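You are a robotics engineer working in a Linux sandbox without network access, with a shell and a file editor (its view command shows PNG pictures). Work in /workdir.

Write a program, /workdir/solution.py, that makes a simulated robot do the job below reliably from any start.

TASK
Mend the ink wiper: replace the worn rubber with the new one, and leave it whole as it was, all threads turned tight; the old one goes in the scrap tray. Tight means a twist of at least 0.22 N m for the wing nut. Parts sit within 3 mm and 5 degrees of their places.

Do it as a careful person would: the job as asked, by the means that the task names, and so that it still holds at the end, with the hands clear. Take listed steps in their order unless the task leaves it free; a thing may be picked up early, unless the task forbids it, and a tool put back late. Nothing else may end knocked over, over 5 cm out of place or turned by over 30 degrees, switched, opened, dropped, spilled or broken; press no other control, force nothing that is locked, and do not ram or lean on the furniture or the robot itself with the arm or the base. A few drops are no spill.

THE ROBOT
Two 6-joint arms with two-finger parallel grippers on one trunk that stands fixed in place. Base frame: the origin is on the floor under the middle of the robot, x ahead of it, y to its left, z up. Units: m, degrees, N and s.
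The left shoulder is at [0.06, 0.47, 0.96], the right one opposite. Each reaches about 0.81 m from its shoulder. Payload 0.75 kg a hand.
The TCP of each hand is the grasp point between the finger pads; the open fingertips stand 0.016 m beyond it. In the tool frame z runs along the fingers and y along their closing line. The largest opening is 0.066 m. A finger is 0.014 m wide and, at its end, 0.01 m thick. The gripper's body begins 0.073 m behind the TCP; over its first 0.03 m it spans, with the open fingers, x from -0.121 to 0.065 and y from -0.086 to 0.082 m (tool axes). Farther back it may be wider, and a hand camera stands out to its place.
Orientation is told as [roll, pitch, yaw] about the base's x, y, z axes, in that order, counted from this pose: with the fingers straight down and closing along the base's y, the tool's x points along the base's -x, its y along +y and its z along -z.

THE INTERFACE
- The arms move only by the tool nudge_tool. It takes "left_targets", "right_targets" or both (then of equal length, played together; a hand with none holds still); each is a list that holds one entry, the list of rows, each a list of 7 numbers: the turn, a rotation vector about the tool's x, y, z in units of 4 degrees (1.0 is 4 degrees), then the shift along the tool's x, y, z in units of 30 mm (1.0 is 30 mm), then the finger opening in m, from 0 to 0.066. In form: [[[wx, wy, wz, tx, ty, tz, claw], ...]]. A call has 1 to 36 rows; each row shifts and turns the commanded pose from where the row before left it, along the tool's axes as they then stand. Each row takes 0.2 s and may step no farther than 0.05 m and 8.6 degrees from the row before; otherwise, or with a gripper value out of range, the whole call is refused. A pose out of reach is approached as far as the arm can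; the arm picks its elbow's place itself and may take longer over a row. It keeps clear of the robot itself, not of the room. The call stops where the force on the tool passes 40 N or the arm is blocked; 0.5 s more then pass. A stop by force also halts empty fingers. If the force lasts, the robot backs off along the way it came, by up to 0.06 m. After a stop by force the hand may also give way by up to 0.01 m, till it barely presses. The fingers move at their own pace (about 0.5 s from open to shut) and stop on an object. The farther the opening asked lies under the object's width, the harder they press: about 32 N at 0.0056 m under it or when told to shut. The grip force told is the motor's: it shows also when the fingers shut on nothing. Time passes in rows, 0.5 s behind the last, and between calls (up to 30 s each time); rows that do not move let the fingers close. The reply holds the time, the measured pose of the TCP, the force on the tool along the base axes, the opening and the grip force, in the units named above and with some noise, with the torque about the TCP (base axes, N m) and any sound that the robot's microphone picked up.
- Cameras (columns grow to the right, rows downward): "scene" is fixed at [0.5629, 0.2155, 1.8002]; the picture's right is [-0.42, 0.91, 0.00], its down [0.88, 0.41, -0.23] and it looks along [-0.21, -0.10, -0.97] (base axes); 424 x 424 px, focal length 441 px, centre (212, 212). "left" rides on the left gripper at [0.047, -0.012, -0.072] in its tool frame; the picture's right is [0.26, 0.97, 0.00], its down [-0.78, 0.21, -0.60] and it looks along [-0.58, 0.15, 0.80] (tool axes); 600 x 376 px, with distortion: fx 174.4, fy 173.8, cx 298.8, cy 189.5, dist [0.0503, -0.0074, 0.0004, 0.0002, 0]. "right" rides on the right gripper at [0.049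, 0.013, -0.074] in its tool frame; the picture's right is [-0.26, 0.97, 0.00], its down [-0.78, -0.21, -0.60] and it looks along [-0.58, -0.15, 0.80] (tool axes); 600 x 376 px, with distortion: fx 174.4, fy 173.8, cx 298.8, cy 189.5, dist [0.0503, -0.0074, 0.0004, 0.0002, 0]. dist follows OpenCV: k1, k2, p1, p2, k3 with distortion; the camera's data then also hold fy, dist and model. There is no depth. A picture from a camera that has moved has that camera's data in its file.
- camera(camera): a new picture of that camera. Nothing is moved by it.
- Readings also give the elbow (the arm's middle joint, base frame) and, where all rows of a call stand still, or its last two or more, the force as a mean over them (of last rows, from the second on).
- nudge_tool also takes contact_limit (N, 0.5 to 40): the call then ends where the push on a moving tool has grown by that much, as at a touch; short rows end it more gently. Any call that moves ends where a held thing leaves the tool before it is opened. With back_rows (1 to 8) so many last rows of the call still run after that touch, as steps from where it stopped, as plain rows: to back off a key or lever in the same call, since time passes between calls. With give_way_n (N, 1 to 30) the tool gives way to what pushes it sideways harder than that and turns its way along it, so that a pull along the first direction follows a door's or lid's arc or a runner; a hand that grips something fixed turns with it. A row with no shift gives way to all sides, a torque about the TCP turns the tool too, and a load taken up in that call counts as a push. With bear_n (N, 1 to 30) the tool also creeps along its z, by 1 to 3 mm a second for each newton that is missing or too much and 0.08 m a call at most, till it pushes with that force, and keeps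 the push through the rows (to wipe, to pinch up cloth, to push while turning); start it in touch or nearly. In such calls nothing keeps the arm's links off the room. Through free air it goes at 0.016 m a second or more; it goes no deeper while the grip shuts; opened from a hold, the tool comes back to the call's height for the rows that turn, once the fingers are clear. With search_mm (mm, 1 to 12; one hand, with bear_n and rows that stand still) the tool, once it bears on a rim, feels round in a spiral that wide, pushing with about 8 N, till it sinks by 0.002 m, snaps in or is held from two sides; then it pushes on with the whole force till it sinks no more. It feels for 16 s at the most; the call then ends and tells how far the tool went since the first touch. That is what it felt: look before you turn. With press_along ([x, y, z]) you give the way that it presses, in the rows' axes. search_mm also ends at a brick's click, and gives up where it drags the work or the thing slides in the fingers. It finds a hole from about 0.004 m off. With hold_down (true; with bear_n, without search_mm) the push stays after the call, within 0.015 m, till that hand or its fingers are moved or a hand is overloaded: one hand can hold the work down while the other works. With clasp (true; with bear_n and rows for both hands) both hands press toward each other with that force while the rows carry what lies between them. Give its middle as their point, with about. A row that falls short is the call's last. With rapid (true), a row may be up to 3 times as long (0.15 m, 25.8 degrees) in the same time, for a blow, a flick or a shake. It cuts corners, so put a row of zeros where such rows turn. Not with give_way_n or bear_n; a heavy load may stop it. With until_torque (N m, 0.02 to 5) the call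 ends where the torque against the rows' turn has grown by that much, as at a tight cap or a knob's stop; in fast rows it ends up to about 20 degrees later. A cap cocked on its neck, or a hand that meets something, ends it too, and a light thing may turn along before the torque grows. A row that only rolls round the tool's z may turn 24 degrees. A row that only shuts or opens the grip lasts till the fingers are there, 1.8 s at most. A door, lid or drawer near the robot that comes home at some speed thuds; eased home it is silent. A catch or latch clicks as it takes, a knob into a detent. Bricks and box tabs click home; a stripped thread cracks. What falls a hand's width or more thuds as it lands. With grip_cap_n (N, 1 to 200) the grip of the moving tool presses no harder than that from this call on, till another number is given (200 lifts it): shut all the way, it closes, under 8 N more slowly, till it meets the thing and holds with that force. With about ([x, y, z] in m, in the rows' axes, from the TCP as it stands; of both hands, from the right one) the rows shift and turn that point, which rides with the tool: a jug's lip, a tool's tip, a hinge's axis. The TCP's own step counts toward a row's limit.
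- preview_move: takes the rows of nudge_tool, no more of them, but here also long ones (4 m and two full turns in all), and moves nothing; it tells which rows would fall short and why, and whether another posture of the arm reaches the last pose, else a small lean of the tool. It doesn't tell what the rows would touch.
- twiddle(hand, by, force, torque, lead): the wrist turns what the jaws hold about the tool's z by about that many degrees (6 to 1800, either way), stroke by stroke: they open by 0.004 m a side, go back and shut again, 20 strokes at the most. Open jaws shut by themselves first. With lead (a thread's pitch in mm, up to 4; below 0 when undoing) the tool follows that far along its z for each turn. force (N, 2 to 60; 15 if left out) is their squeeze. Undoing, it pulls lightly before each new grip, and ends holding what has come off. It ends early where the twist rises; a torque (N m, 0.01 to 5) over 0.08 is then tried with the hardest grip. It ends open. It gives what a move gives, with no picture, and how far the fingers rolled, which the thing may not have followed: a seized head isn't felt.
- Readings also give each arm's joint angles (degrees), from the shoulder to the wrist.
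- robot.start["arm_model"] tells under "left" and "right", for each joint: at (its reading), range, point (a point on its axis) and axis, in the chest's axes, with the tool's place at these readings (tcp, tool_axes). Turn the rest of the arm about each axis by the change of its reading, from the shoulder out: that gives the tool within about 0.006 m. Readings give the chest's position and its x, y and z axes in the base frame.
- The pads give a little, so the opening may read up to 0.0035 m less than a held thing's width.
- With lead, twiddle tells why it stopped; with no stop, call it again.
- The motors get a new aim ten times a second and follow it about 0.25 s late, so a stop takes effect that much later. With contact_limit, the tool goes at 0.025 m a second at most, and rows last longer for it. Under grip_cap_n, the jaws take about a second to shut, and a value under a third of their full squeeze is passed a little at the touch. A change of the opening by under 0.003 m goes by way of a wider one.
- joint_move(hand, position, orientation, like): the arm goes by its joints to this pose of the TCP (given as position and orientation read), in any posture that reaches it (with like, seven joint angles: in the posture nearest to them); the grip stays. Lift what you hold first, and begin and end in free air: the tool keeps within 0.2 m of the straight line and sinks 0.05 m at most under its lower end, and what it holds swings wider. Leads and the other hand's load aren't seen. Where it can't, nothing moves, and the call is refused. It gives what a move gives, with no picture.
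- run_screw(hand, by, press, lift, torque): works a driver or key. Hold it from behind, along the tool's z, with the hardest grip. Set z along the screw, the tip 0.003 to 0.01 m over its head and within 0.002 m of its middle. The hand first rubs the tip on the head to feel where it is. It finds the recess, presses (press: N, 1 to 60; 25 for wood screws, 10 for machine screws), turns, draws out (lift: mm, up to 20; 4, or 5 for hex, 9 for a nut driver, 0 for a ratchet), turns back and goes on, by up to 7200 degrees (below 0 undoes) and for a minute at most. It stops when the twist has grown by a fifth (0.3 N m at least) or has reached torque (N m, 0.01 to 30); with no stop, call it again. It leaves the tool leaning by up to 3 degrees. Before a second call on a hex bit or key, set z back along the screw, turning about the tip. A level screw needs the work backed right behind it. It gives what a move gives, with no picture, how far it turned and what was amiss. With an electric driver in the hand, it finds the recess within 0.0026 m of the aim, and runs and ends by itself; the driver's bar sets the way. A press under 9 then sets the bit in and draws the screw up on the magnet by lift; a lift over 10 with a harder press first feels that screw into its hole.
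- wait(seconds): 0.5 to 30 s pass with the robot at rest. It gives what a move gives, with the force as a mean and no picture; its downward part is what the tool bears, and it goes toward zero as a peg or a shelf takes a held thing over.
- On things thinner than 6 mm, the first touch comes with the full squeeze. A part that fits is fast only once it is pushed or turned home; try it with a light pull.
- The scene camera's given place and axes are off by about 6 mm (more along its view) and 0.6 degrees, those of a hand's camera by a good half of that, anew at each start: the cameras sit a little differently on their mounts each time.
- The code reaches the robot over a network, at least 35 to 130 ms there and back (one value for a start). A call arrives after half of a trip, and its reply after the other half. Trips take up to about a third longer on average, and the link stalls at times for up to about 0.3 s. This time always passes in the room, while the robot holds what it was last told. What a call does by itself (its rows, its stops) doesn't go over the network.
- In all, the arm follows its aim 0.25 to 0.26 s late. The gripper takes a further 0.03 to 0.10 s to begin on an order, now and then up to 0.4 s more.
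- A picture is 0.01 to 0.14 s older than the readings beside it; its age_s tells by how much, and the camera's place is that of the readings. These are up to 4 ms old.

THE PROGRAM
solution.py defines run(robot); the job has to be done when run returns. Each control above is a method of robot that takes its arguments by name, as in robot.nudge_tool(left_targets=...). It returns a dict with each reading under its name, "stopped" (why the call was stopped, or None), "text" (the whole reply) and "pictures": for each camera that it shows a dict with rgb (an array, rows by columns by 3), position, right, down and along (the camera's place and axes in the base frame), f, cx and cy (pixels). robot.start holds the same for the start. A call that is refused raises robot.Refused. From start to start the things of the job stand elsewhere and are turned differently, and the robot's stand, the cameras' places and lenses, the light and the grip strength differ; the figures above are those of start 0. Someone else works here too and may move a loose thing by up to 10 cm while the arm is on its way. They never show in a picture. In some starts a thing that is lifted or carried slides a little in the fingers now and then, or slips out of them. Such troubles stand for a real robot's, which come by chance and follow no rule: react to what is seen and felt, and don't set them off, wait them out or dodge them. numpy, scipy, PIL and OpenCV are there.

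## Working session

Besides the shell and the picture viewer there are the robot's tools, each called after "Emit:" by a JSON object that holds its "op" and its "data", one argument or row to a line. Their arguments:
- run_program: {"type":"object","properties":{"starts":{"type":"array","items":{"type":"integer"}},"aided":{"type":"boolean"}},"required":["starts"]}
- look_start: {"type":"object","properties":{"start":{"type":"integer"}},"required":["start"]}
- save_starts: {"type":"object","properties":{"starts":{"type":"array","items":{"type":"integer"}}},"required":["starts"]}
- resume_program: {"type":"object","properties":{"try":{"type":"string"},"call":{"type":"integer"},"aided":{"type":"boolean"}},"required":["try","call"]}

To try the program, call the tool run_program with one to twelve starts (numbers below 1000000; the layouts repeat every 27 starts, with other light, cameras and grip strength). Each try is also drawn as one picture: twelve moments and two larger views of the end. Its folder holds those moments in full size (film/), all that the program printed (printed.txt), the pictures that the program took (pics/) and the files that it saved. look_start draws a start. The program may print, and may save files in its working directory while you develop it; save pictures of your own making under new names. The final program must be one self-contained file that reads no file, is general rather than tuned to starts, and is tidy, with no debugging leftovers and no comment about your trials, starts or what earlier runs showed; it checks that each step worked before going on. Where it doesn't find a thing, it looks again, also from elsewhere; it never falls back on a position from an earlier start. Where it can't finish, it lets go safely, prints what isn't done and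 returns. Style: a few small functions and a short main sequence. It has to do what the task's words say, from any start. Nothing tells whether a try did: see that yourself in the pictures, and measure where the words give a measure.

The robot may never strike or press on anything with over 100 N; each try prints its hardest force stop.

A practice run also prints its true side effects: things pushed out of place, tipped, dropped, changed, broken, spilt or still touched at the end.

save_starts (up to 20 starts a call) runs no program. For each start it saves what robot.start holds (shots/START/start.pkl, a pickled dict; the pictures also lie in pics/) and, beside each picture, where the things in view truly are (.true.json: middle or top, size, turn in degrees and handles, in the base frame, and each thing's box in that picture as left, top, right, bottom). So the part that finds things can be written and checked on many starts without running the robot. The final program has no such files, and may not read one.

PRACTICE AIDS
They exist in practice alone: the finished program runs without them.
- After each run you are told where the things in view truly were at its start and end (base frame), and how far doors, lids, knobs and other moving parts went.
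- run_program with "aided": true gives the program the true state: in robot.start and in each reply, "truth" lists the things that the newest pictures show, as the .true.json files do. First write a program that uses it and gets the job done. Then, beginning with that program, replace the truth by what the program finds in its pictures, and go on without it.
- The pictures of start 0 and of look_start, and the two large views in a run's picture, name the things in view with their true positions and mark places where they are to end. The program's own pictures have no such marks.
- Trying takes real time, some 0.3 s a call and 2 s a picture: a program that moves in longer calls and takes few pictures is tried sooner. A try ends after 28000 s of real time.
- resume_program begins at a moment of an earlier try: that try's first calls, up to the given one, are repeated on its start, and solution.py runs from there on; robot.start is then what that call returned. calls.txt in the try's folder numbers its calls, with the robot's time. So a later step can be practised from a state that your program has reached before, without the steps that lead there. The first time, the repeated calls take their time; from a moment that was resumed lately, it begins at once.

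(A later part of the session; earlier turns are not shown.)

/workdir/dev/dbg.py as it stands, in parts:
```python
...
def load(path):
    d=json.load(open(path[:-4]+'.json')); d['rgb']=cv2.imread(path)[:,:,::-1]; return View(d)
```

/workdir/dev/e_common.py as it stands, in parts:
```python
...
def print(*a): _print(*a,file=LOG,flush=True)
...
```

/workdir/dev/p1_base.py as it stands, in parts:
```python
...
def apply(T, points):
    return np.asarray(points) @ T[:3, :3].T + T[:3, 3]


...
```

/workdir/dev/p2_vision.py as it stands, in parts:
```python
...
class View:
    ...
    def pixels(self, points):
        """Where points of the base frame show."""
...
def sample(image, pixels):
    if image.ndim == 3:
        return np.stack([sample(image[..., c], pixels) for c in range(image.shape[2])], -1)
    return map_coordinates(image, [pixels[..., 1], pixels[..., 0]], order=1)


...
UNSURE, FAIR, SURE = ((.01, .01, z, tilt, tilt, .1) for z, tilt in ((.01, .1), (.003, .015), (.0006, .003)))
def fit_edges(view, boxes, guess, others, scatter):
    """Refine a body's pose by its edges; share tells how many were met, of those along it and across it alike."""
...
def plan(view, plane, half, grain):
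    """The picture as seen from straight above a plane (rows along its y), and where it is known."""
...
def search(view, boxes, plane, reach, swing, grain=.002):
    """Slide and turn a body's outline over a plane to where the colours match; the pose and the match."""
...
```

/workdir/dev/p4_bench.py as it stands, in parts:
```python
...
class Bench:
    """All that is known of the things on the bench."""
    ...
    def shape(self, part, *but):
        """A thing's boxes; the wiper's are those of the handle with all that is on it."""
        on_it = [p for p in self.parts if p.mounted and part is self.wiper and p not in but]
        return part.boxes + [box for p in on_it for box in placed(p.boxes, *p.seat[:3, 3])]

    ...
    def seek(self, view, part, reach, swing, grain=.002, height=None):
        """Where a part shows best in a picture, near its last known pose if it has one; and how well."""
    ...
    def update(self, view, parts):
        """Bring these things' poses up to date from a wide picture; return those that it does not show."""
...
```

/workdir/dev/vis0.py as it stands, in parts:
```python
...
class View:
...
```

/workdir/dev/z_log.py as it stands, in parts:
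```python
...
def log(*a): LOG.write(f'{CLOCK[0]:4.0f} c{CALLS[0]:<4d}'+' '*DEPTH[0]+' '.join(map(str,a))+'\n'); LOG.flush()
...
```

```bash
cd /workdir; for d in runs/02[36]_* runs/027_*; do python3 - $d <<'E'
import sys,re,os
d=sys.argv[1]
if not os.path.exists(d+'/log.txt'): sys.exit()
n=0
for l in open(d+'/log.txt'):
    m=re.search(r'locate ([a-z ]+\d?) \[([^]]*)\] s',l)
    if m:
        v=[float(x) for x in m.group(2).split()]
        if (v[0]**2+v[1]**2)**.5>28 and n<3: n+=1; print(d[5:],' '.join(l.split())[:150])
    if ' update ' in l and ' c5 ' not in l and n<4 and 'nut' not in l: n+=1; print(d[5:],' '.join(l.split())[:150])
E
done; sed -n '/c1238/,/c1250/p' runs/027_start32/log.txt | cut -c1-200 | head
```

```text
023_start0 11 c6 update wiper [481.9 42. 750. -92. ]
023_start12 530 c421 update worn rubber [ 385.6 -141.6 750. -26.2] worn[ 368. -138. 754.]y-26.0t180
023_start12 584 c456 update worn rubber [ 428.8 -275.6 750. -100. ] worn[ 393. -256. 780.]y-102.0t170
023_start21 24 c14 locate wiper [27.9 3.6 0.5 -3.7 -2.1 -1.2] s0.94 n354 k2 d[0.16, 0.15, 0.24]
023_start5 519 c398 locate wing nut1 [ 76.1 11.6 0. 0. 0. -24.6] s0.50 n132 k6 [626.3 210.8 750. -94. ] wing[588. 353. 759.]y0.0t0 wing[538. 202. 777.]y67.0t144
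023_start5 550 c412 locate wing nut1 [ 60.6 2.2 27. 0. 0. -15.4] s0.40 n152 k10 [609.8 221.6 777. -88.5] wing[588. 353. 759.]y0.0t0 wing[538. 202. 777.]y67.0t144
023_start5 593 c428 locate wing nut1 [ 49.9 29. 0. 0. 0. -30. ] s0.44 n145 k10 [ 600.5 195.6 777. -104.5] wing[588. 353. 759.]y0.0t0 wing[538. 202. 777.]y67.0t14
023_start8 78 c62 locate wiper [-22.6 42.7 -0. -0.1 0.6 54.9] s0.79 n280 k4 d[0.11, 0.15, 0.28]
023_start8 547 c476 locate wing nut1 [ 16.8 -70.7 0. 0. 0. 12. ] s0.60 n160 k6 [343.4 29.9 768. 31.6] wing[ 504. -223. 759.]y45.0t0 wing[327. 83. 783.]y-155.0t9
023_start8 551 c478 locate wing nut1 [15.8 50.1 0. 0. 0. -6.6] s0.44 n266 k10 [330.6 80.9 768. 25. ] wing[ 504. -223. 759.]y45.0t0 wing[327. 83. 783.]y-155.0t9
026_start0 11 c6 update wiper [481.9 42. 750. -92. ]
026_start0 408 c324 locate wiper [ 8.2 -30.2 -0.2 0.1 -0.1 32.7] s0.79 n124 k4 d[0.14, 0.18, 0.35]
026_start0 420 c332 locate wiper [ 26.7 -45.8 -0.5 -0.4 0.5 56.8] s0.58 n120 k4 d[0.41, 0.15, 0.28]
027_start32 1009 c882 locate wing nut0 [17.7 23.8 27. 0. 0. -3.4] s0.83 n309 k5 [ 566.1 313.1 777. -135.6] wing[562. 303. 791.]y-133.0t0 wing[491. 397. 767.]y-2.0
027_start32 1102 c964 locate wing nut0 [ 38.7 -51.4 0. 0. 0. 52.6] s0.79 n181 k6 [615. 278.6 750. 73.2] wing[579. 317. 782.]y123.0t122 wing[490. 397. 767.]y-3.0t0
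027_start32 1120 c975 locate wing nut1 [-44.8 43.5 0. 0. 0. 5.7] s0.78 n573 k6 [448.7 453.7 758. 4.2] wing[579. 317. 782.]y123.0t122 wing[448. 442. 767.]y3.0t0
027_start36 1395 c1085 locate wing nut1 [-19. -58.8 0. 0. 0. 0.3] s0.81 n807 k6 [ 444.8 -329.5 750. -0.3] wing[447. 65. 785.]y83.0t0 wing[ 442. -318. 760.]y-3.0t0
027_start39 1131 c908 locate wing nut0 [ 83.1 18. 9. 0. 0. -35.4] s0.49 n129 k10 [443.5 -44.8 777. -51.6] wing[369. -46. 777.]y-20.0t142 wing[ 325. -230. 759.]y2.
027_start39 1142 c910 locate wing nut0 [-62.6 -61.8 -9. 0. 0. 5.4] s0.49 n368 k10 [356.2 -34.1 768. -46.2] wing[369. -46. 777.]y-20.0t142 wing[ 325. -230. 759.]y2
027_start39 1276 c992 locate wing nut0 [-29.1 -66.5 0. 0. 0. 13.2] s0.74 n440 k6 [ 417.6 -139.5 768. -15. ] wing[ 431. -146. 777.]y-20.0t141 wing[ 325. -230. 759.
027_start45 716 c568 locate new rubber [-35.6 10.2 10.6 -10. -1.5 -1.4] s0.54 n109 k40 d[1.7, 0.55, 0.75] [ 405.3 161.5 774.6 -118.2] new[372. 150. 769.]y-117.0t5
027_start45 729 c570 locate new rubber [ 37.7 -7.3 -11.9 9.8 1.3 1.3] s0.99 n246 k20 d[0.27, 0.17, 0.24] [ 379.1 131.5 769.1 -116.7] new[372. 150. 769.]y-117.0t5
027_start45 740 c572 locate new rubber [-34.8 11.4 7.1 -0.6 -1.6 -1.1] s0.54 n111 k40 d[1.24, 0.17, 0.39] [ 405.1 157.9 772.5 -117.8] new[372. 150. 769.]y-117.0t5
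027_start49 660 c517 locate worn rubber [ 0.5 53.7 11.5 -0.5 1.2 0.5] s0.80 n130 k32 d[0.23, 0.71, 0.67] [424.2 21. 761.5 -70.6] worn[351. -4. 772.]y-72.0t52
027_start49 725 c531 locate worn rubber [ 24.6 -13.7 13.2 22.7 -0.4 -0.8] s0.59 n104 k40 d[4.48, 0.42, 4.79] [418.3 -4.2 772.4 -71.5] worn[351. -4. 772.]y-72.0t52
027_start49 735 c533 locate worn rubber [-11.7 -61.5 -11.3 14.5 -31.3 169.8] s0.62 n102 k40 d[0.69, 0.18, 0.51] [359.9 -11.1 748.2 98.7] worn[351. -4. 772.]y-72.0
1430 c1238 regard [ 1.7 -1.   0.   0.  -0.   2.8] s0.64 n621 k1 rel [-244.6   57.2   12.3    0.1   -0.1  106.3] true [ -73.6   14.8   31.  -135. ]t133 [-244.2   49.5   20.   104. ]t4
1430 c1238leg left g0.0 [463.3 390.  758.    0. ] False
1430 c1238lay left 
1438 c1243 STOP stopped in row 1 (left hand): the held thing left the tool; the commanded pose is now the measured one
1438 c1243 TROUBLE the left arm was stopped: stopped in row 1 (left hand): the held thing left the tool; the commanded pose is now the measured one
1438 c1243free_hands
1442 c1248 creep 37.3>61.5 of 61.3  [-2.  -0.3  0.1] tilt0.5 b[0.31, -0.0]
1445 c1251free_hands
1455 c1258END real 1515
```

```bash
cd /workdir; for s in 026_start0 026_start8 026_start15 026_start26 027_start29 027_start32 027_start36 027_start38 027_start39 027_start45; do echo "== $s"; sed -n '/===== fasten/,$p' runs/$s/log.txt | grep -E " regard |take .* wing" | awk '{$1=$1};1' | python3 -c "
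import sys,re
out=''
for l in sys.stdin:
    if 'take' in l: out+='\n'; continue
    m=re.search(r'regard \[([^]]*)\] s([0-9.]+)',l); v=[float(x) for x in m.group(1).split()]
    out+=f' ({v[0]} {v[1]} {v[5]} s{m.group(2)[2:]})'
print(out[1:700])
"; done
```

```text
== 026_start0
 (-0.1 -0.4 0.0 s85) (0.3 -0.1 -1.1 s78) (-0.0 0.0 -0.0 s80) (-0.3 0.1 -0.6 s84) (0.1 0.2 1.1 s83)
 (-0.2 -0.4 1.1 s85) (0.4 -0.2 -0.6 s70) (-0.4 0.1 0.0 s80) (0.0 0.0 -0.0 s85) (0.1 -0.1 -1.1 s87) (-0.0 -0.0 0.0 s90) (-0.0 -0.2 0.0 s86) (0.0 -0.1 -1.1 s83) (-0.0 0.2 -0.6 s86) (3.0 0.2 0.4 s81) (0.3 -0.0 -0.1 s94)
== 026_start8
 (-0.1 0.3 0.6 s85) (0.3 0.1 -1.1 s87) (-0.1 -0.0 0.6 s87) (0.1 0.1 -1.1 s85) (0.0 -0.2 -0.0 s84)
 (0.1 -0.3 -0.6 s82) (-0.2 -0.1 -0.6 s85) (0.0 0.0 -1.1 s86) (-0.1 -0.0 0.0 s86) (0.4 0.4 1.7 s84) (-0.2 0.1 0.2 s95)
== 026_start15
 (0.2 -0.7 -0.0 s83) (-0.0 -0.0 0.0 s71) (0.1 -0.1 -0.0 s68) (-0.4 0.1 2.3 s76) (0.1 0.2 0.0 s80)
 (-0.4 0.3 -0.6 s78) (-0.1 -0.1 -1.7 s88) (-0.1 0.1 0.0 s88) (-0.0 -0.0 -0.0 s87) (0.4 0.4 3.4 s85) (0.0 -0.4 0.1 s92)
== 026_start26
 (0.3 0.2 0.0 s76) (-0.2 -0.2 -1.1 s85) (0.0 0.1 -0.0 s86) (-0.0 -0.0 -0.0 s85) (0.1 0.2 -0.0 s83)
 (0.3 -0.2 -0.6 s71) (-0.2 0.1 1.1 s87) (0.0 -0.1 -0.6 s87) (-0.0 -0.2 0.0 s84) (-0.1 -0.4 1.1 s84) (0.0 0.1 0.0 s85) (0.0 -0.1 -0.0 s84) (0.6 -0.2 0.2 s90)
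== 027_start29
 (-1.0 0.1 0.6 s72) (0.1 -0.4 -1.1 s56) (0.1 0.1 2.3 s61) (-0.4 -0.0 2.2 s62) (0.2 -0.1 -0.0 s68) (0.0 -0.0 0.0 s70) (0.1 0.0 -0.0 s70) (-0.2 0.1 0.0 s70) (0.3 0.6 -2.3 s67) (-0.0 0.0 -0.6 s67) (0.0 -0.1 0.6 s69)
 (0.4 0.1 -0.6 s77) (-0.0 0.1 0.0 s87) (-0.1 0.0 -0.6 s88) (0.0 -0.0 0.6 s87) (0.1 0.1 1.7 s84) (-1.1 0.7 -0.0 s92)
== 027_start32
 (-0.9 0.4 1.7 s73) (-0.3 0.7 -1.7 s70) (0.3 -0.2 1.1 s66) (-0.0 -0.0 -0.0 s62) (-0.2 1.0 -1.7 s56) (-0.0 -0.0 -0.0 s58)
 (0.0 0.0 0.0 s45) (-0.4 -0.7 -1.1 s79) (0.0 -0.0 -0.0 s85) (0.1 0.0 1.1 s80) (-0.2 0.0 -3.4 s79)

 (-0.4 -0.3 1.1 s86)
 (-0.4 0.1 1.1 s84)
 (-1.8 -0.0 -0.0 s74)
 (1.7 -1.0 2.8 s64)
== 027_start36
 (0.1 -0.2 -0.0 s85) (-0.0 -0.2 0.6 s70) (-0.0 -0.0 -0.0 s64) (-0.1 -0.3 2.3 s70) (0.0 0.4 -1.1 s80)

 (0.3 -1.0 0.6 s85) (-0.1 -0.1 0.6 s89) (0.0 0.1 -1.1 s87) (-0.1 0.0 -0.6 s87) (0.1 -0.1 1.1 s83) (-0.9 0.2 -0.1 s97)
== 027_start38
 (0.4 0.4 -0.6 s84) (0.0 -0.1 0.0 s74) (0.0 -0.0 1.1 s76) (-0.2 -0.1 2.3 s80) (0.0 0.4 -0.6 s82)
 (-0.4 0.4 -0.6 s87) (-1.1 -0.6 -4.6 s84) (-0.1 0.1 -1.1 s84) (0.0 0.1 -0.0 s83) (-0.0 0.0 1.7 s80)
== 027_start39
 (0.4 0.3 -0.0 s62) (1.0 1.4 -2.8 s72) (-0.0 0.1 0.6 s70) (-0.0 -0.1 -1.1 s70) (0.0 -0.1 -1.1 s68)


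 (1.3 -0.5 -2.3 s51)
 (-0.3 0.5 0.0 s81)






 (0.3 -0.7 0.1 s71)





 (2.4 0.0 -3.4 s46)





 (0.0 0.0 -1.1 s81)





















== 027_start45
 (0.3 -0.1 0.6 s81) (-0.4 0.1 -1.1 s86) (0.0 0.1 -0.6 s85) (-0.0 0.0 0.6 s85) (0.1 0.2 1.1 s85)
 (0.4 -0.2 1.1 s82) (-0.3 -0.1 -0.6 s89) (0.1 0.1 -1.1 s89) (-0.2 0.0 0.0 s88) (0.3 0.4 2.3 s80) (-0.5 0.0 0.1 s88)
```

```bash
cd /workdir; sed -n '/===== fasten wing nut0/,/c881/p' runs/027_start29/log.txt | cut -c1-210; grep -E "take (left|right)|approach|closed" runs/027_start29/log.txt | awk '{$1=$1};1' | cut -c1-70 | head -30
```

```text
 950 c796 ===== fasten wing nut0
 950 c796 survey wiper wing nut0
 956 c799  missing scrap tray
 956 c799 examine wing nut0
 960 c801  locate wing nut0 [ 1.2 -0.2  0.   0.   0.  -1.7] s0.78 n179 k1 [541.4 314.7 750.   -8.7] wing[531. 307. 759.]y-7.0t0 wing[ 417. -295.  759.]y-1.0t0
 960 c801 leg left g0.0 [375.5  59.6 782.4  11.2] True
 960 c801 take left wing nut0 g0.0
 964 c803  locate wing nut0 [-1.   1.   0.   0.   0.   1.1] s0.79 n364 k1 [540.6 315.8 750.   -7.5] wing[531. 307. 759.]y-7.0t0 wing[ 417. -295.  759.]y-1.0t0
 966 c805  locate wing nut0 [-0.4  0.4  0.   0.   0.   0.6] s0.75 n574 k1 [540.2 316.2 750.   -7. ] wing[531. 307. 759.]y-7.0t0 wing[ 417. -295.  759.]y-1.0t0
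 976 c817  creep 45.6>22.5 of 8.0 TOUCH [-0.3  0.1  0.1] tilt0.3 b[0.07, 0.05]
 980 c822  creep 16.0>21.3 of 20.0  [-0.1 -0.1 -0. ] tilt0.3 b[-0.22, 0.02]
 984 c828  closed w32.6 [-0.3 -0.1 20.9]
 988 c832  creep 20.9>30.9 of 30.9  [ 0.1 -0.4 -0.1] tilt0.2 b[-0.35, 0.02]
 988 c833  regard [-1.   0.1  0.  -0.   0.   0.6] s0.72 n807 k1 rel [-343.4  105.4   10.1    0.1    0.2   94.5] true [-338.4  108.7   20.    94. ]t2 [275.  112.9   9.  100. ]t0
 988 c833 leg left g0.0 [375.5  59.6 782.4  11.2] True
 988 c833 start_nut left
 996 c836  locate wiper [ 0.4  0.4 -6.2 -0.3 -0.   0.4] s0.90 n272 k2 d[0.15, 0.14, 0.24]
 996 c836  regard [ 0.1 -0.4 -0.   0.  -0.  -1.1] s0.56 n627 k1 rel [ -55.1    0.3   75.6    0.5    0.6 -154.3] true [ -57.     2.5   79.  -153. ]t1 [275.  112.9   9.  100. ]t0
 998 c838  locate wiper [-0.1  0.6  0.   0.   0.1  0.1] s0.91 n235 k2 d[0.13, 0.09, 0.19]
 998 c838  regard [0.1 0.1 0.  0.  0.  2.3] s0.61 n688 k1 rel [ -54.1    0.5   51.7    0.1    0.  -150.6] true [ -56.     2.7   55.  -151. ]t1 [275.  112.9   9.  100. ]t0
1001 c841  locate wiper [-0.2  0.5 -0.   0.   0.1  0.1] s0.90 n229 k2 d[0.13, 0.09, 0.18]
1001 c841  regard [-0.4 -0.   0.   0.   0.   2.2] s0.62 n708 k1 rel [ -53.7    2.4   45.2    0.5    0.3 -150.5] true [ -55.4    4.8   48.  -153. ]t1 [275.  112.9   9.  100. ]t0
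1010 c852  creep 65.1>58.7 of 47.8 TOUCH [-1.3  0.4 -0. ] tilt0.5 b[-0.01, 0.12]
1010 c853  locate wiper [ 0.2  0.3 -0.1  0.2  0.2  0.1] s0.89 n220 k2 d[0.13, 0.14, 0.22]
1010 c853  regard [ 0.2 -0.1  0.   0.  -0.  -0. ] s0.68 n763 k1 rel [ -55.4    1.5   37.8    0.4   -0.1 -152.7] true [ -57.2    3.5   43.  -156. ]t3 [275.  112.9   9.  100. ]t0
1013 c855  creep 58.6>58.4 of 56.8 TOUCH [-1.7 -0.1 -0.4] tilt0.0 b[-0.01, 0.12]
1013 c856  locate wiper [-0.  -0.1 -0.   0.  -0.  -0. ] s0.89 n220 k2 d[0.12, 0.09, 0.17]
1013 c856  regard [ 0. -0.  0. -0.  0.  0.] s0.70 n795 k1 rel [ -55.4    1.7   37.7    0.4   -0.1 -152.2] true [ -57.2    3.5   42.  -155. ]t4 [275.  112.9   9.  100. ]t0
1018 c862  creep 58.9>58.5 of 47.8 TOUCH [-1.3  0.3 -0.1] tilt0.4 b[0.02, 0.08]
1018 c863  locate wiper [ 0.  -0.2 -0.   0.   0.  -0. ] s0.88 n217 k2 d[0.13, 0.14, 0.22]
1018 c863  regard [ 0.1  0.  -0.   0.  -0.  -0. ] s0.70 n790 k1 rel [ -55.     1.6   37.6    0.5   -0.  -152.4] true [ -56.2    3.7   42.  -155. ]t5 [275.  112.9   9.  100. ]t0
1021 c865  creep 58.4>58.4 of 56.8 TOUCH [-1.5  0.2  0.1] tilt0.0 b[0.02, 0.08]
1021 c866  locate wiper [ 0.1  0.   0.  -0.  -0.   0.1] s0.89 n219 k2 d[0.12, 0.09, 0.17]
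1021 c866  regard [-0.2  0.1  0.  -0.   0.   0. ] s0.70 n798 k1 rel [ -54.9    1.5   37.6    0.5   -0.  -152.7] true [ -56.2    3.7   42.  -156. ]t5 [275.  112.9   9.  100. ]t0
1026 c872  creep 59.0>56.8 of 47.8 TOUCH [ 0.1 -0.  -0.1] tilt0.2 b[0.05, 0.08]
1026 c873  locate wiper [-1.   0.6 -0.2 -0.  -0.1 -0.3] s0.88 n250 k2 d[0.13, 0.11, 0.18]
1026 c873  regard [ 0.3  0.6  0.  -0.  -0.  -2.3] s0.67 n755 k1 rel [ -53.8   -1.7   36.3    0.3   -0.1 -154.4] true [ -54.5   -0.1   41.  -155. ]t0 [276.2 112.1   9.  100. ]t0
1026 c873  creep 57.1>57.1 of 56.8  [1.9 0.8 1.9] tilt0.0 b[0.05, 0.08]
1026 c874  locate wiper [-0. -0.  0. -0.  0.  0.] s0.87 n212 k2 d[0.12, 0.09, 0.17]
1026 c874  regard [-0.   0.   0.  -0.  -0.  -0.6] s0.67 n761 k1 rel [ -53.8   -1.7   36.3    0.3   -0.1 -155. ] true [ -54.5   -0.1   41.  -155. ]t0 [276.2 112.1   9.  100. ]t0
1033 c880  creep 57.3>57.2 of 47.8 TOUCH [1.  1.3 0.2] tilt0.3 b[0.07, 0.04]
1033 c881  locate wiper [ 0.3  1.6  0.3  0.  -0.1  0.7] s0.89 n215 k2 d[0.13, 0.14, 0.22]
25 c16 take left new rubber g4.1
58 c45 closed w49.2 [-36.3 -17.3 15.2]
97 c71 take right wiper g1.1
138 c106 closed w25.2 [15.4 -0.2 36.2]
161 c132 approach wing nut0 1
409 c328 approach wing nut1 1
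624 c505 take left clamp bar g0.0
645 c524 closed w24.8 [-7. 0.1 15.8]
686 c558 take right worn rubber g0.0
711 c575 closed w49.3 [ 7. -11.6 17.2]
761 c616 take left new rubber g0.4
785 c637 closed w49.1 [ -9.3 -11. 19.5]
882 c735 take left clamp bar g0.0
903 c752 closed w25.2 [-6.8 0.3 15.6]
960 c801 take left wing nut0 g0.0
984 c828 closed w32.6 [-0.3 -0.1 20.9]
1047 c891 approach wing nut0 -1
1208 c1011 approach wing nut0 -1 90
1246 c1039 closed w2.8 [ 0.6 0.1 25.2]
1278 c1067take right wing nut1 g0.0
1301 c1093 closed w33.0 [ 0.5 0.3 21.6]
1342 c1129 approach wing nut1 -1
1518 c1266 approach wing nut1 -1 90
1551 c1294 closed w2.8 [ 0.3 -0.2 25.2]
1586 c1319take right wiper g0.8
1612 c1339 closed w25.1 [12.9 -0.2 36.1]
```

```bash
cd /workdir; grep -h -E "creep [0-9.]+>[0-9.]+ of (8.0|16.0) " runs/02[67]_*/log.txt | awk '{$1=$1};1' | cut -d' ' -f4-7 | tr '\n' ';' ; echo; sed -n '/===== fasten wing nut0/,/c847/p' runs/027_start32/log.txt | cut -c1-210; grep update runs/027_start29/log.txt | head -4;  grep update runs/027_start32/log.txt | head -4; cat dev/an48.py
```

```text
44.7>12.8 of 8.0 TOUCH;44.4>11.4 of 8.0 TOUCH;88.1>25.3 of 16.0 TOUCH;45.7>17.5 of 8.0 TOUCH;44.8>16.6 of 8.0 TOUCH;83.9>20.7 of 16.0 TOUCH;44.8>17.1 of 8.0 TOUCH;42.8>16.2 of 8.0 TOUCH;45.3>16.9 of 8.0 TOUCH;44.9>17.2 of 8.0 TOUCH;45.6>22.5 of 8.0 TOUCH;44.1>15.5 of 8.0 TOUCH;46.3>23.7 of 8.0 TOUCH;52.3>23.6 of 16.0 TOUCH;44.2>15.9 of 8.0 TOUCH;45.4>24.6 of 8.0 TOUCH;45.4>22.7 of 8.0 TOUCH;100.2>56.6 of 16.0 TOUCH;49.2>16.9 of 8.0 TOUCH;43.4>15.9 of 8.0 TOUCH;43.9>16.2 of 8.0 TOUCH;45.1>14.3 of 8.0 TOUCH;39.4>15.0 of 16.0 [;44.1>15.4 of 8.0 TOUCH;44.5>16.3 of 8.0 TOUCH;44.3>16.1 of 8.0 TOUCH;43.0>15.8 of 8.0 TOUCH;44.6>16.1 of 8.0 TOUCH;45.0>27.9 of 16.0 TOUCH;43.0>14.5 of 8.0 TOUCH;46.1>13.9 of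 8.0 TOUCH;52.8>27.0 of 16.0 TOUCH;45.2>14.9 of 8.0 TOUCH;44.4>19.8 of 8.0 TOUCH;
 920 c807 ===== fasten wing nut0
 920 c807 survey wiper wing nut0
 929 c811 examine wing nut0
 933 c813  locate wing nut0 [3.2 0.4 0.  0.  0.  0. ] s0.83 n180 k1 [583.6 410.1 750.    0.4] wing[580. 398. 759.]y0.0t0 wing[493. 396. 767.]y-2.0t0
 933 c813 leg left g0.0 [563.8 309.4 782.7  40.2] True
 933 c813 take left wing nut0 g0.0
 937 c815  locate wing nut0 [-1.7 -0.6  0.   0.   0.   0. ] s0.79 n331 k1 [581.9 409.5 750.    0.4] wing[580. 398. 759.]y0.0t0 wing[493. 396. 767.]y-2.0t0
 939 c817  locate wing nut0 [-1.  -0.1  0.   0.   0.   0. ] s0.78 n523 k1 [580.9 409.4 750.    0.4] wing[580. 398. 759.]y0.0t0 wing[493. 396. 767.]y-2.0t0
 949 c829  creep 46.3>23.7 of 8.0 TOUCH [-1.2 -0.1 -0.2] tilt0.2 b[0.09, 0.03]
 952 c833  creep 16.0>22.6 of 20.0  [-0.9  0.  -0.2] tilt0.0 b[-0.22, 0.15]
 956 c839  closed w31.8 [ 0.4 -0.2 22.9]
 959 c843  creep 22.9>32.3 of 32.9  [-0.2  0.1  0.3] tilt0.1 b[-0.4, 0.16]
 959 c844  regard [-0.9  0.4 -0.   0.  -0.   1.7] s0.73 n698 k1 rel [-158.3  -17.6    9.5    0.1    0.   109. ] true [-151.1  -15.9   19.   108. ]t1 [-122.4  -98.    17.   106. ]t0
 959 c844 leg left g0.0 [563.8 309.4 782.7  40.2] True
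 959 c844 start_nut left
 969 c847  locate wiper [-3.3  3.4 -7.4  0.6  0.1  0.4] s0.75 n311 k2 d[0.12, 0.13, 0.2]
  10 c5    update wiper [ 468.2   32.9  750.  -116. ] 
  10 c5    update scrap tray [ 486.3 -174.   750.  -172. ] scrap[ 481. -182.  765.]y-81.0t0
  10 c5    update new rubber [ 532.  162.  762. -180.] new[527. 165. 761.]y179.0t13
  10 c5    update spares board [427.9 289.9 750.  -88. ] spares[432. 280. 759.]y-89.0t0
  10 c5    update wiper [542. 140. 750. -88.] 
  10 c5    update scrap tray [ 516.1 -110.1  750.    -4. ] scrap[ 515. -120.  765.]y-95.0t0
  10 c5    update new rubber [427.7 170.4 762.  104. ] new[444. 167. 754.]y103.0t0
  10 c5    update spares board [472.1 422.1 750.  -92. ] spares[487. 402. 759.]y-93.0t0
exec(open('dbg.py').read())
S=pickle.load(open(f'../runs/{sys.argv[1]}/sends.pkl','rb'))
for s in S:
    if int(sys.argv[2])<=s['call']<=int(sys.argv[3]):
        print(s['call'],s['by'][:6],f"z{(s['z']-BENCH)*1000:.1f}",'lead',np.degrees(s['command']-s['q']).round(2).tolist(),'sag',np.degrees(s['sag'])[1:3].round(2),'b',np.degrees(s['bias'])[1:3].round(2),'F',s['F'],'T',s['T'][2],s['held'][:3])
```

```bash
cd /workdir/dev; ls ../shots/3 ../shots/3/pics; cat > an50.py <<'E'
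exec(open('dbg.py').read())
for s in range(27):
    st=pickle.load(open(f'../shots/{s}/start.pkl','rb')); out=''
    b=Bench(); v=View(st['pictures']['scene']); b.update(v,[b.wiper])
    for cam in ('scene','left','right'):
        v=View(st['pictures'][cam]); pose=b.wiper.pose
        try:
            f=max((fit_edges(v,b.shape(b.wiper),g,[],UNSURE) for g in (pose,b.seek(v,b.wiper,.04,8)[0])),key=lambda f:f.share*f.count)
        except Exception as e: continue
        if f.share<.7 or f.count<100: continue
        rgb,known=plan(v,f.pose,.14,.002); level=rgb.mean(-1)
        dull = known & (np.ptp(rgb, axis=-1) < .3 * level) & (level > 30) & (level < 200); grey=np.median(rgb[dull],0)
        xs=np.linspace(-.08,.08,30)
        def col(y,z):
            c=sample(v.rgb,v.pixels(apply(f.pose,np.c_[xs,0*xs+y,0*xs+z])))*grey.mean()/grey
            return c
        w,o=col(.046,.028),col(-.026,.018)
        out+=f" {cam[0]}: wood r{np.median(w[:,0]):.0f} {np.percentile(w[:,2]/w[:,0],5):.2f} worn r{np.median(o[:,0]):.0f} {np.percentile(o[:,2]/o[:,0],80):.2f} |"
    print(s,out)
E
python an50.py 2>&1 | cut -c1-160
```

```text
../shots/3:
pics
start.pkl

../shots/3/pics:
000_left.json
000_left.png
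000_left.true.json
000_right.json
000_right.png
000_right.true.json
000_scene.json
000_scene.png
000_scene.true.json
/workdir/dev/an50.py:18: RuntimeWarning: invalid value encountered in divide
  out+=f" {cam[0]}: wood r{np.median(w[:,0]):.0f} {np.percentile(w[:,2]/w[:,0],5):.2f} worn r{np.median(o[:,0]):.0f} {np.percentile(o[:,2]/o[:,0],80):.2f} |"
0  s: wood r207 0.48 worn r224 0.25 |
1  s: wood r229 0.55 worn r241 0.33 |
2  s: wood r181 0.43 worn r208 0.21 |
3  s: wood r182 0.43 worn r201 0.22 | l: wood r214 0.40 worn r248 0.33 | r: wood r170 0.53 worn r193 0.26 |
4  s: wood r166 0.40 worn r203 0.23 | l: wood r193 0.43 worn r226 0.38 | r: wood r45 0.57 worn r235 0.41 |
5  s: wood r186 0.45 worn r215 0.24 |
6  s: wood r116 0.43 worn r159 0.20 | l: wood r159 0.39 worn r225 0.25 | r: wood r85 0.50 worn r204 0.24 |
7  s: wood r188 0.47 worn r197 0.21 | l: wood r36 0.47 worn r214 0.27 |
8  s: wood r175 0.41 worn r212 0.23 | l: wood r38 0.43 worn r233 0.27 |
9  s: wood r149 0.47 worn r157 0.23 |
10  s: wood r162 0.48 worn r178 0.23 | l: wood r182 0.39 worn r217 nan |
11  s: wood r192 0.48 worn r210 0.24 |
12  s: wood r228 0.56 worn r243 0.32 | r: wood r215 0.57 worn r220 0.32 |
13  s: wood r186 0.47 worn r209 0.21 | l: wood r214 0.43 worn r236 0.24 |
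14  s: wood r187 0.45 worn r217 0.23 | l: wood r192 0.46 worn r225 0.33 | r: wood r194 0.54 worn r215 0.31 |
15  s: wood r163 0.44 worn r198 0.23 | r: wood r37 0.47 worn r196 0.28 |
16  s: wood r166 0.43 worn r203 0.20 | l: wood r197 0.44 worn r58 0.98 |
17  s: wood r161 0.42 worn r182 0.20 | l: wood r217 0.42 worn r240 0.24 |
18  s: wood r245 0.50 worn r244 0.24 | r: wood r162 0.48 worn r183 0.27 |
19  s: wood r159 0.46 worn r195 0.24 | l: wood r193 0.46 worn r245 0.29 |
20  s: wood r237 0.55 worn r246 0.59 | l: wood r200 0.44 worn r223 0.36 |
21  s: wood r221 0.44 worn r259 0.24 |
22  s: wood r164 0.49 worn r216 0.22 | l: wood r143 0.48 worn r235 0.39 | r: wood r44 0.57 worn r213 0.30 |
23  s: wood r180 0.47 worn r234 0.24 | l: wood r104 0.48 worn r227 0.53 | r: wood r188 0.51 worn r234 0.29 |
24  s: wood r169 0.50 worn r199 0.22 | l: wood r127 0.47 worn r250 0.26 | r: wood r47 0.49 worn r218 0.26 |
25  s: wood r172 0.49 worn r200 0.32 |
26  s: wood r169 0.44 worn r200 0.24 |
```

```bash
cd /workdir; sed -n '/===== fit new rubber/,/===== fit clamp/p' runs/027_start32/log.txt | grep -vE "creep.*of (5[0-9]|4[0-9])" | awk '{$1=$1};1' | sed -E 's/ k[0-9]+ / /' | cut -c1-175 | head -70
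```

```text
648 c537 ===== fit new rubber
648 c537 survey wiper new rubber
655 c541 examine new rubber
660 c543 locate new rubber [ 0.6 -0.9 -15.8 3. -0. -0.3] s0.99 n269 d[0.21, 0.19, 0.47] [428.4 171.3 746.2 103.7] new[444. 167. 754.]y103.0t0
660 c543 check_seat -> False [ 127.4 -99.9 -3.8 1. -3.9 -150.1] true [ 118. -88.5 4. -149. ]t0
660 c543 leg left g0.6 [ 559.7 266. 760. -106.1] True
660 c543 take left new rubber g0.6
666 c546 locate new rubber [ 0.2 -3. 2.1 -0.2 -0.2 0.2] s1.00 n177 d[0.19, 0.14, 0.54] [431.4 172.2 748.1 103.9] new[444. 167. 754.]y103.0t0
668 c548 locate new rubber [ 0.3 -2.4 0.1 0. -0. 0.1] s1.00 n173 d[0.16, 0.1, 0.37] [433.6 173. 748.1 104. ] new[444. 167. 754.]y103.0t0
679 c560 creep 40.6>14.7 of 17.3 [ 1.8 -0.3 -0.2] tilt0.3 b[0.16, -0.31]
684 c567 creep 15.6>17.1 of 17.3 [ 0.4 -0. -0.2] tilt0.2 b[-0.06, -0.21]
687 c569 closed w49.1 [ 7.2 -11.6 20. ]
690 c573 creep 17.5>27.9 of 27.5 [-0.2 -0.4 0.1] tilt0.1 b[-0.15, -0.19]
690 c574 regard [ 0.4 0.5 -0. 0.3 -0.1 0.1] s0.99 n154 d[0.15, 0.07, 0.27] rel [ 123.5 -95.6 8.9 0.9 -4.3 -149.7] true [ 118.4 -89.4 15. -149. ]t0
690 c574 leg left g0.0 [ 559.7 266. 760. -106.1] True
690 c574 seat left
700 c578 locate wiper [ 7.4 -3.6 -4. -0.9 -0.4 -0.3] s0.84 n134 d[0.3, 0.29, 0.62]
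700 c578 regard [ 0. 0.1 0.1 0.2 -0.1 0. ] s1.00 n130 d[0.16, 0.09, 0.28] rel [ -6.6 -39.4 60. 1.4 0.4 0.6] true [ -4.9 -40.9 62. 1. ]t3
703 c580 locate wiper [ 1.5 0.6 0.1 0. -0. -0.8] s0.93 n55 d[0.79, 0.21, 0.45]
703 c580 regard [-0. -0. -0.1 0. 0.1 -0.1] s0.93 n132 d[0.18, 0.08, 0.28] rel [-2.2 -2.7 47.1 0.1 0.1 0.8] true [-0.5 -2.7 50. 1. ]t1
710 c588 locate wiper [ 0.1 0.3 0.2 0. -0. 0.2] s0.87 n45 d[0.88, 0.31, 0.46]
710 c588 regard [ 0.2 -0. 0.1 0.2 -0.1 0.1] s0.97 n135 d[0.15, 0.08, 0.27] rel [ 0.1 -0.4 35. 0.8 -0.1 0. ] true [ 2.3 -0.8 38. 0. ]t2
715 c593 creep 54.7>53.5 of 26.5 TOUCH [-0.1 0.3 -0.2] tilt0.3 b[0.2, -0.09]
719 c599 locate wiper [-0.4 -0.4 0.2 0. -0. -0.3] s0.93 n48 d[0.85, 0.29, 0.45]
719 c599 regard [-0.2 0. -0.2 -0.2 -0.9 0. ] s0.99 n136 d[0.13, 0.08, 0.28] rel [-0.7 -0.2 35.1 0.4 -0.9 0.4] true [ 2.3 -0.8 38. 0. ]t1
724 c603 creep 55.3>53.5 of 26.7 TOUCH [-1.5 1.1 0.2] tilt0.5 b[0.04, -0.06]
727 c608 locate wiper [ 0.1 -1.2 0.2 0. -0. -0.2] s0.89 n47 d[0.87, 0.28, 0.44]
727 c608 regard [-0.2 -0. -0. 0.1 -0.1 -0. ] s0.95 n134 d[0.15, 0.08, 0.29] rel [ 0.8 0.6 35.4 0.4 -1. 0.1] true [ 2.9 0.4 38. 0. ]t1
733 c614 creep 56.3>53.1 of 26.8 TOUCH [-0.5 -1.1 0. ] tilt0.1 b[0.1, -0.06]
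735 c618 locate wiper [ 0.2 -0.7 0.1 0. -0. -0.4] s0.87 n46 d[0.85, 0.27, 0.44]
735 c618 regard [ 0.1 -0. 0. 0. 0. 0. ] s0.99 n137 d[0.14, 0.08, 0.28] rel [-1.1 1. 36.1 0.1 -1. 0.3] true [ 1.1 0.8 39. 1. ]t1
748 c633 creep 56.4>37.4 of 26.8 TOUCH [-1.3 -0.5 -0.2] tilt0.4 b[0.25, -0.15]
750 c635 locate wiper [ 1.5 -1.9 -0. 0. -0. 0.2] s0.91 n46 d[0.86, 0.26, 0.44]
750 c635 regard [ 0.2 0. 0.1 -0.1 0. 0. ] s0.99 n136 d[0.15, 0.08, 0.29] rel [-2.2 0.9 37.1 -0.7 -0.2 -0.2] true [ 1.1 0.8 41. 1. ]t1
759 c645 creep 56.5>53.0 of 26.7 TOUCH [-0.3 0.1 -0.1] tilt0.1 b[0.26, -0.18]
762 c649 locate wiper [ 0.4 -0.4 -0.1 0. -0. 0. ] s0.93 n46 d[0.87, 0.28, 0.44]
762 c649 regard [ 0.1 -0. -0. 0. -0.9 0.1] s0.95 n133 d[0.16, 0.08, 0.29] rel [ 0.8 0.2 36.2 -1. -1.2 -0.2] true [ 3.8 -0.4 40. 0. ]t0
767 c654 creep 56.3>53.4 of 27.0 TOUCH [-0.9 0.1 -0.1] tilt0.2 b[0.17, -0.0]
770 c658 locate wiper [-0.3 -0.1 -0.1 -0. -0. -0. ] s0.88 n45 d[0.88, 0.28, 0.43]
770 c658 regard [ 0.1 0. 0.1 0.1 0.1 -0. ] s0.97 n133 d[0.14, 0.08, 0.29] rel [ 3. 0.5 35.8 -1.1 -1.2 -0.3] true [ 5.7 0.2 39. 0. ]t0
777 c665 creep 55.2>53.3 of 26.9 TOUCH [ 0.4 0.1 -0.5] tilt0.1 b[0.2, -0.09]
779 c669 locate wiper [-0.2 0.4 -0. 0. -0. 0. ] s0.91 n47 d[0.83, 0.26, 0.43]
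779 c669 regard [0.1 0. 0.1 0. 0.2 0. ] s0.95 n132 d[0.13, 0.08, 0.29] rel [-3.3 -0.2 35.5 -1.2 -1. 0.2] true [-0.5 -0.8 39. 1. ]t0
791 c682 creep 56.1>37.8 of 26.8 TOUCH [-1.1 0.7 -0.1] tilt0.8 b[0.23, -0.18]
791 c682 TROUBLE the new rubber does not go over the studs
791 c682 free_hands
797 c689 creep 37.8>61.3 of 61.8 [ 0.2 0. -0. ] tilt0.6 b[-0.37, 0.01]
800 c692 survey wiper new rubber
800 c693 missing spares board
800 c693 leg left g0.0 [ 550.1 258.1 760. -107.7] True
800 c693 seat left
804 c696 locate wiper [-0.4 -1.5 -0.3 -1. -0.8 0.4] s0.95 n133 d[0.39, 0.23, 0.47]
804 c696 regard [-0.1 -0. -0.2 0.1 0. -0.1] s1.00 n129 d[0.16, 0.09, 0.28] rel [ 0.5 -42.3 55. 1.7 0.7 -0.3] true [ 0. -42.5 59. 0. ]t2
807 c698 locate wiper [ 0.4 0.3 -0.1 -0. 0. -0.3] s0.98 n58 d[0.84, 0.26, 0.46]
807 c698 regard [-0.2 -0. -0.1 -0.1 -0. 0. ] s0.96 n135 d[0.18, 0.08, 0.29] rel [-0.5 -0.6 49.5 0.1 -0.1 0.2] true [ 0. -0.5 54. 0. ]t0
815 c707 locate wiper [-0.5 0.2 0.1 0. -0. -0.1] s0.88 n47 d[0.85, 0.29, 0.44]
815 c707 regard [ 0. 0. 0.1 -0.2 -0.1 0.1] s0.97 n134 d[0.14, 0.08, 0.29] rel [ 0.2 -0.4 35.2 -0.1 -0.2 0.2] true [ 0. -0.5 39. 0. ]t0
830 c724 creep 54.7>29.0 of 26.6 TOUCH [-0.4 0.1 -0.1] tilt0.1 b[0.29, -0.09]
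830 c724 release lead -0.18 T 0.01 F [-2.1, 1.5, 10.7] w 0.0491
838 c735 locate new rubber [ 1.6 -0.5 2. -0.4 -0.6 -0.1] s1.00 n149 d[0.35, 0.15, 0.61] [ 548.8 257.5 761.5 -107.7] new[538. 253. 764.]y-108.0t0
838 c735 locate wiper [ 0.6 -0.3 0.3 -0.2 -0.5 -0.2] s0.97 n293 d[0.3, 0.1, 0.26]
838 c735 check_seat -> True [ 1. 0.3 11.2 -0.1 -0.3 0.1] true [-0.3 0.5 14. 0. ]t0
838 c735 ===== fit clamp bar
```

```bash
cd /workdir/dev; cat plansim.py; sed -n '104,116p' ../runs/027_start34/log.txt | cut -c1-160;  grep -E "update|missing" ../runs/027_start34/log.txt | cut -c1-160; ls ../runs/027_start34
```

```text
"""Offline run of the job's planning with ideal (slightly noisy) actions. usage: plansim.py seed noise starts..."""
exec(open('/workdir/dev/dbg.py').read())
for f in ('p6_job.py','p7_nuts.py','p8_main.py'): exec(open('/workdir/dev/'+f).read())
import time
LAY=pickle.load(open('lay.pkl','rb')); ims=[]; seed=int(sys.argv[1]); JIG=float(sys.argv[2])
def tpose(t,dy=0,a=0): return shift(*t['centre'][:2],BENCH)@turn('z',t['yaw']+a)@shift(y=dy)
class R:
    class Refused(Exception): pass
def noise(d=.001,a=.7): return shift(*rng.normal(0,d,2))@turn('z',rng.normal(0,a))
def draw(b,p,c): cv2.drawContours(im,cv2.findContours((relief([(b.shape(p),p.pose)],0)>BENCH).astype(np.uint8),1,1)[0],-1,c,2)
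def tag(p): return {'wiper':'W','worn rubber':'old','new rubber':'new','clamp bar':'bar','wing nut':'nut'}[p.name]
class Sim(Job):
    def survey(self,*s):
        b=self.bench
        if b.wiper.pose is None:
            b.wiper.pose=noise(JIG,JIG*500)@tpose(L['clamp bar']) if 0 else tpose(L['clamp bar'])@noise(JIG,JIG*300); b.tray.pose=tpose(L['scrap tray'],a=90); b.board.pose=tpose(L['spares board']); n=L['new rubber']
            b.new.pose=shift(z=n['centre'][2]-.754+.003*(n['tilt']>0))@tpose(n,dy=.0115)@noise(JIG,JIG*300)
            b.chart(v)
            if not aside: b.clutter[190:520,:170]&=~plan(v,MAP,MAP_HALF,MAP_GRAIN)[1][190:520,:170]
            im[b.clutter]=im[b.clutter]//2+np.array([120,0,0],np.uint8)
    def examine(self,p): pass
    def retire(self,*a): pass
    def free_hands(self): pass
    def lower(self): pass
    def take(self,arm,part,grip):
        part.pose=self.bench.place(part); part.mounted=False; arm.held,arm.hold=part,inv(grip.pose)@noise(); out.append(f'{tag(part)}:{arm.side[0]}{grip.cost:.1f}')
    def lay(self,arm,goal):
        p=arm.held
        if p is self.bench.wiper: out[-1]+=f'({gap(goal,p.pose)*1000:.0f},{angle(goal,p.pose):.0f})'
        p.pose=goal@noise(); arm.held=None; draw(self.bench,p,{'W':(0,255,255),'old':(0,128,255),'new':(0,255,0)}.get(tag(p),(255,255,255)))
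    def scrap(self,arm): arm.held.pose=self.bench.tray.pose@shift(y=.0115,z=.004); arm.held=None; out[-1]+='T'
    def seat(self,arm): arm.held.mounted=True; arm.held=None; out[-1]+='S'
    start_nut=seat
    def approach(self,nut,*a):
        arm=min(self.arms,key=lambda a:nut_effort(a,self.bench.place(nut))); e=nut_effort(arm,self.bench.place(nut))
        if np.isinf(e): raise NoWay('a wing nut is out of reach')
        return arm,e
    def unscrew(self,nut):
        arm,e=self.approach(nut); self.take(arm,nut,min((g for g,in NUT_GRIPS[:2]),key=lambda g:abs(arm.roll_for(self.bench.place(nut)@g.pose)))); out[-1]=f'U{arm.side[0]}{e:.1f}'
    def run_down(self,nut): arm,e=self.approach(nut); out[-1]+=f'{arm.side[0]}{e:.1f}'
    def tighten(self,nut): nut.tight=True
    def shift_wiper(self,cost):
        for _ in range(4):
            leg=wiper_leg(self.bench,self.arms,cost)
            if not leg: return
            self.take(leg.arm,self.bench.wiper,leg.grip); self.lay(leg.arm,leg.goal)
    def withdraw(self): b=self.bench; out.append(f'home {gap(b.wiper.pose,tpose(L["clamp bar"]))*1000:.0f},{angle(b.wiper.pose,tpose(L["clamp bar"])):.0f}')
exec(open('simhook.py').read())
Job=Sim; _print=print
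def print(*a):
    t=' '.join(map(str,a)).replace('Beginning again: ','!').replace('there is no way to move the ','noway ').replace('The wiper is mended.','OK')[:40]
    if out[-1:]!=[t]: out.append(t)
for s in map(int,sys.argv[3:]) if sys.argv[3:] else range(27):
    rng=np.random.default_rng(s+100*seed); r=R(); r.start=pickle.load(open(f'../shots/{s}/start.pkl','rb')); out=[]; L=LAY[s]; t=time.time()
    aside=sorted(f for d in glob.glob(f'../runs/02[3-9]_start{s}')+glob.glob(f'../runs/0[3-9]?_start{s}') for f in sorted(glob.glob(d+'/pics/0*_scene.png'))[1:2])
    v=load(aside[0]) if aside else View(r.start['pictures']['scene'])
    im=np.clip(plan(v,MAP,MAP_HALF,MAP_GRAIN)[0][:,:,::-1],0,255).astype(np.uint8).copy()
    run(r); _print(s,' '.join(out),f'[{time.time()-t:.0f}s]',flush=True)
    im=cv2.resize(im[::-1],None,fx=.5,fy=.5,interpolation=cv2.INTER_AREA); cv2.putText(im,str(s),(3,15),0,.5,(0,255,255)); ims.append(im)
sheet(ims,min(9,len(ims)),out=f'/workdir/dev/sim{seed}.png')
 367 c290 ===== put_by wing nut1
 367 c290 survey wiper wing nut1
 374 c294 wiper_leg left g0.4 [53.2 -8.6  0.   0.   0.   8. ]
 374 c294 examine wiper
 381 c296  locate wiper [-0.5 -0.8  0.9 -0.3  0.4 -0.6] s0.95 n401 k2 d[0.21, 0.21, 0.34]
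 381 c296 unscrew wing nut1
 381 c296  approach wing nut1 1
 381 c296   examine wing nut1
 387 c298    locate wiper [-1.5  0.8  0.5 -0.2  0.6 -0. ] s0.94 n448 k2 d[0.16, 0.14, 0.22]
 389 c300   locate wiper [-0.1  0.7  0.3  0.1 -0.1 -0.1] s0.92 n428 k2 d[0.14, 0.09, 0.19]
 389 c300   size_up -> [26.  0.] fit z 25.5 s0.71 true [-286.5  -19.8   17.   100. ]t0 [54.6  0.4 35.   0. ]t0
 396 c302   locate wiper [-0.7  0.  -0.2 -0.4 -0.2  0.2] s0.76 n243 k2 d[0.12, 0.11, 0.14]
 396 c302   size_up -> [26.  0.] fit z 26.1 s0.76 true [-286.5  -19.8   17.   100. ]t0 [54.6  0.4 35.   0. ]t0
  10 c5    update wiper [ 474.5   81.9  750.  -104. ] 
  10 c5    update scrap tray [ 584.  -90.  750. -180.] scrap[590. -94. 765.]y-89.0t0
  10 c5    update new rubber [497.3 353.9 762.   20. ] new[510. 340. 770.]y22.0t6
  10 c5    update spares board [ 538.  384.  750. -104.] spares[549. 382. 759.]y-107.0t0
calls.txt
film.png
log.txt
printed.txt
sends.pkl
shots.pkl
solution.py
state290.pkl
state5.pkl
```

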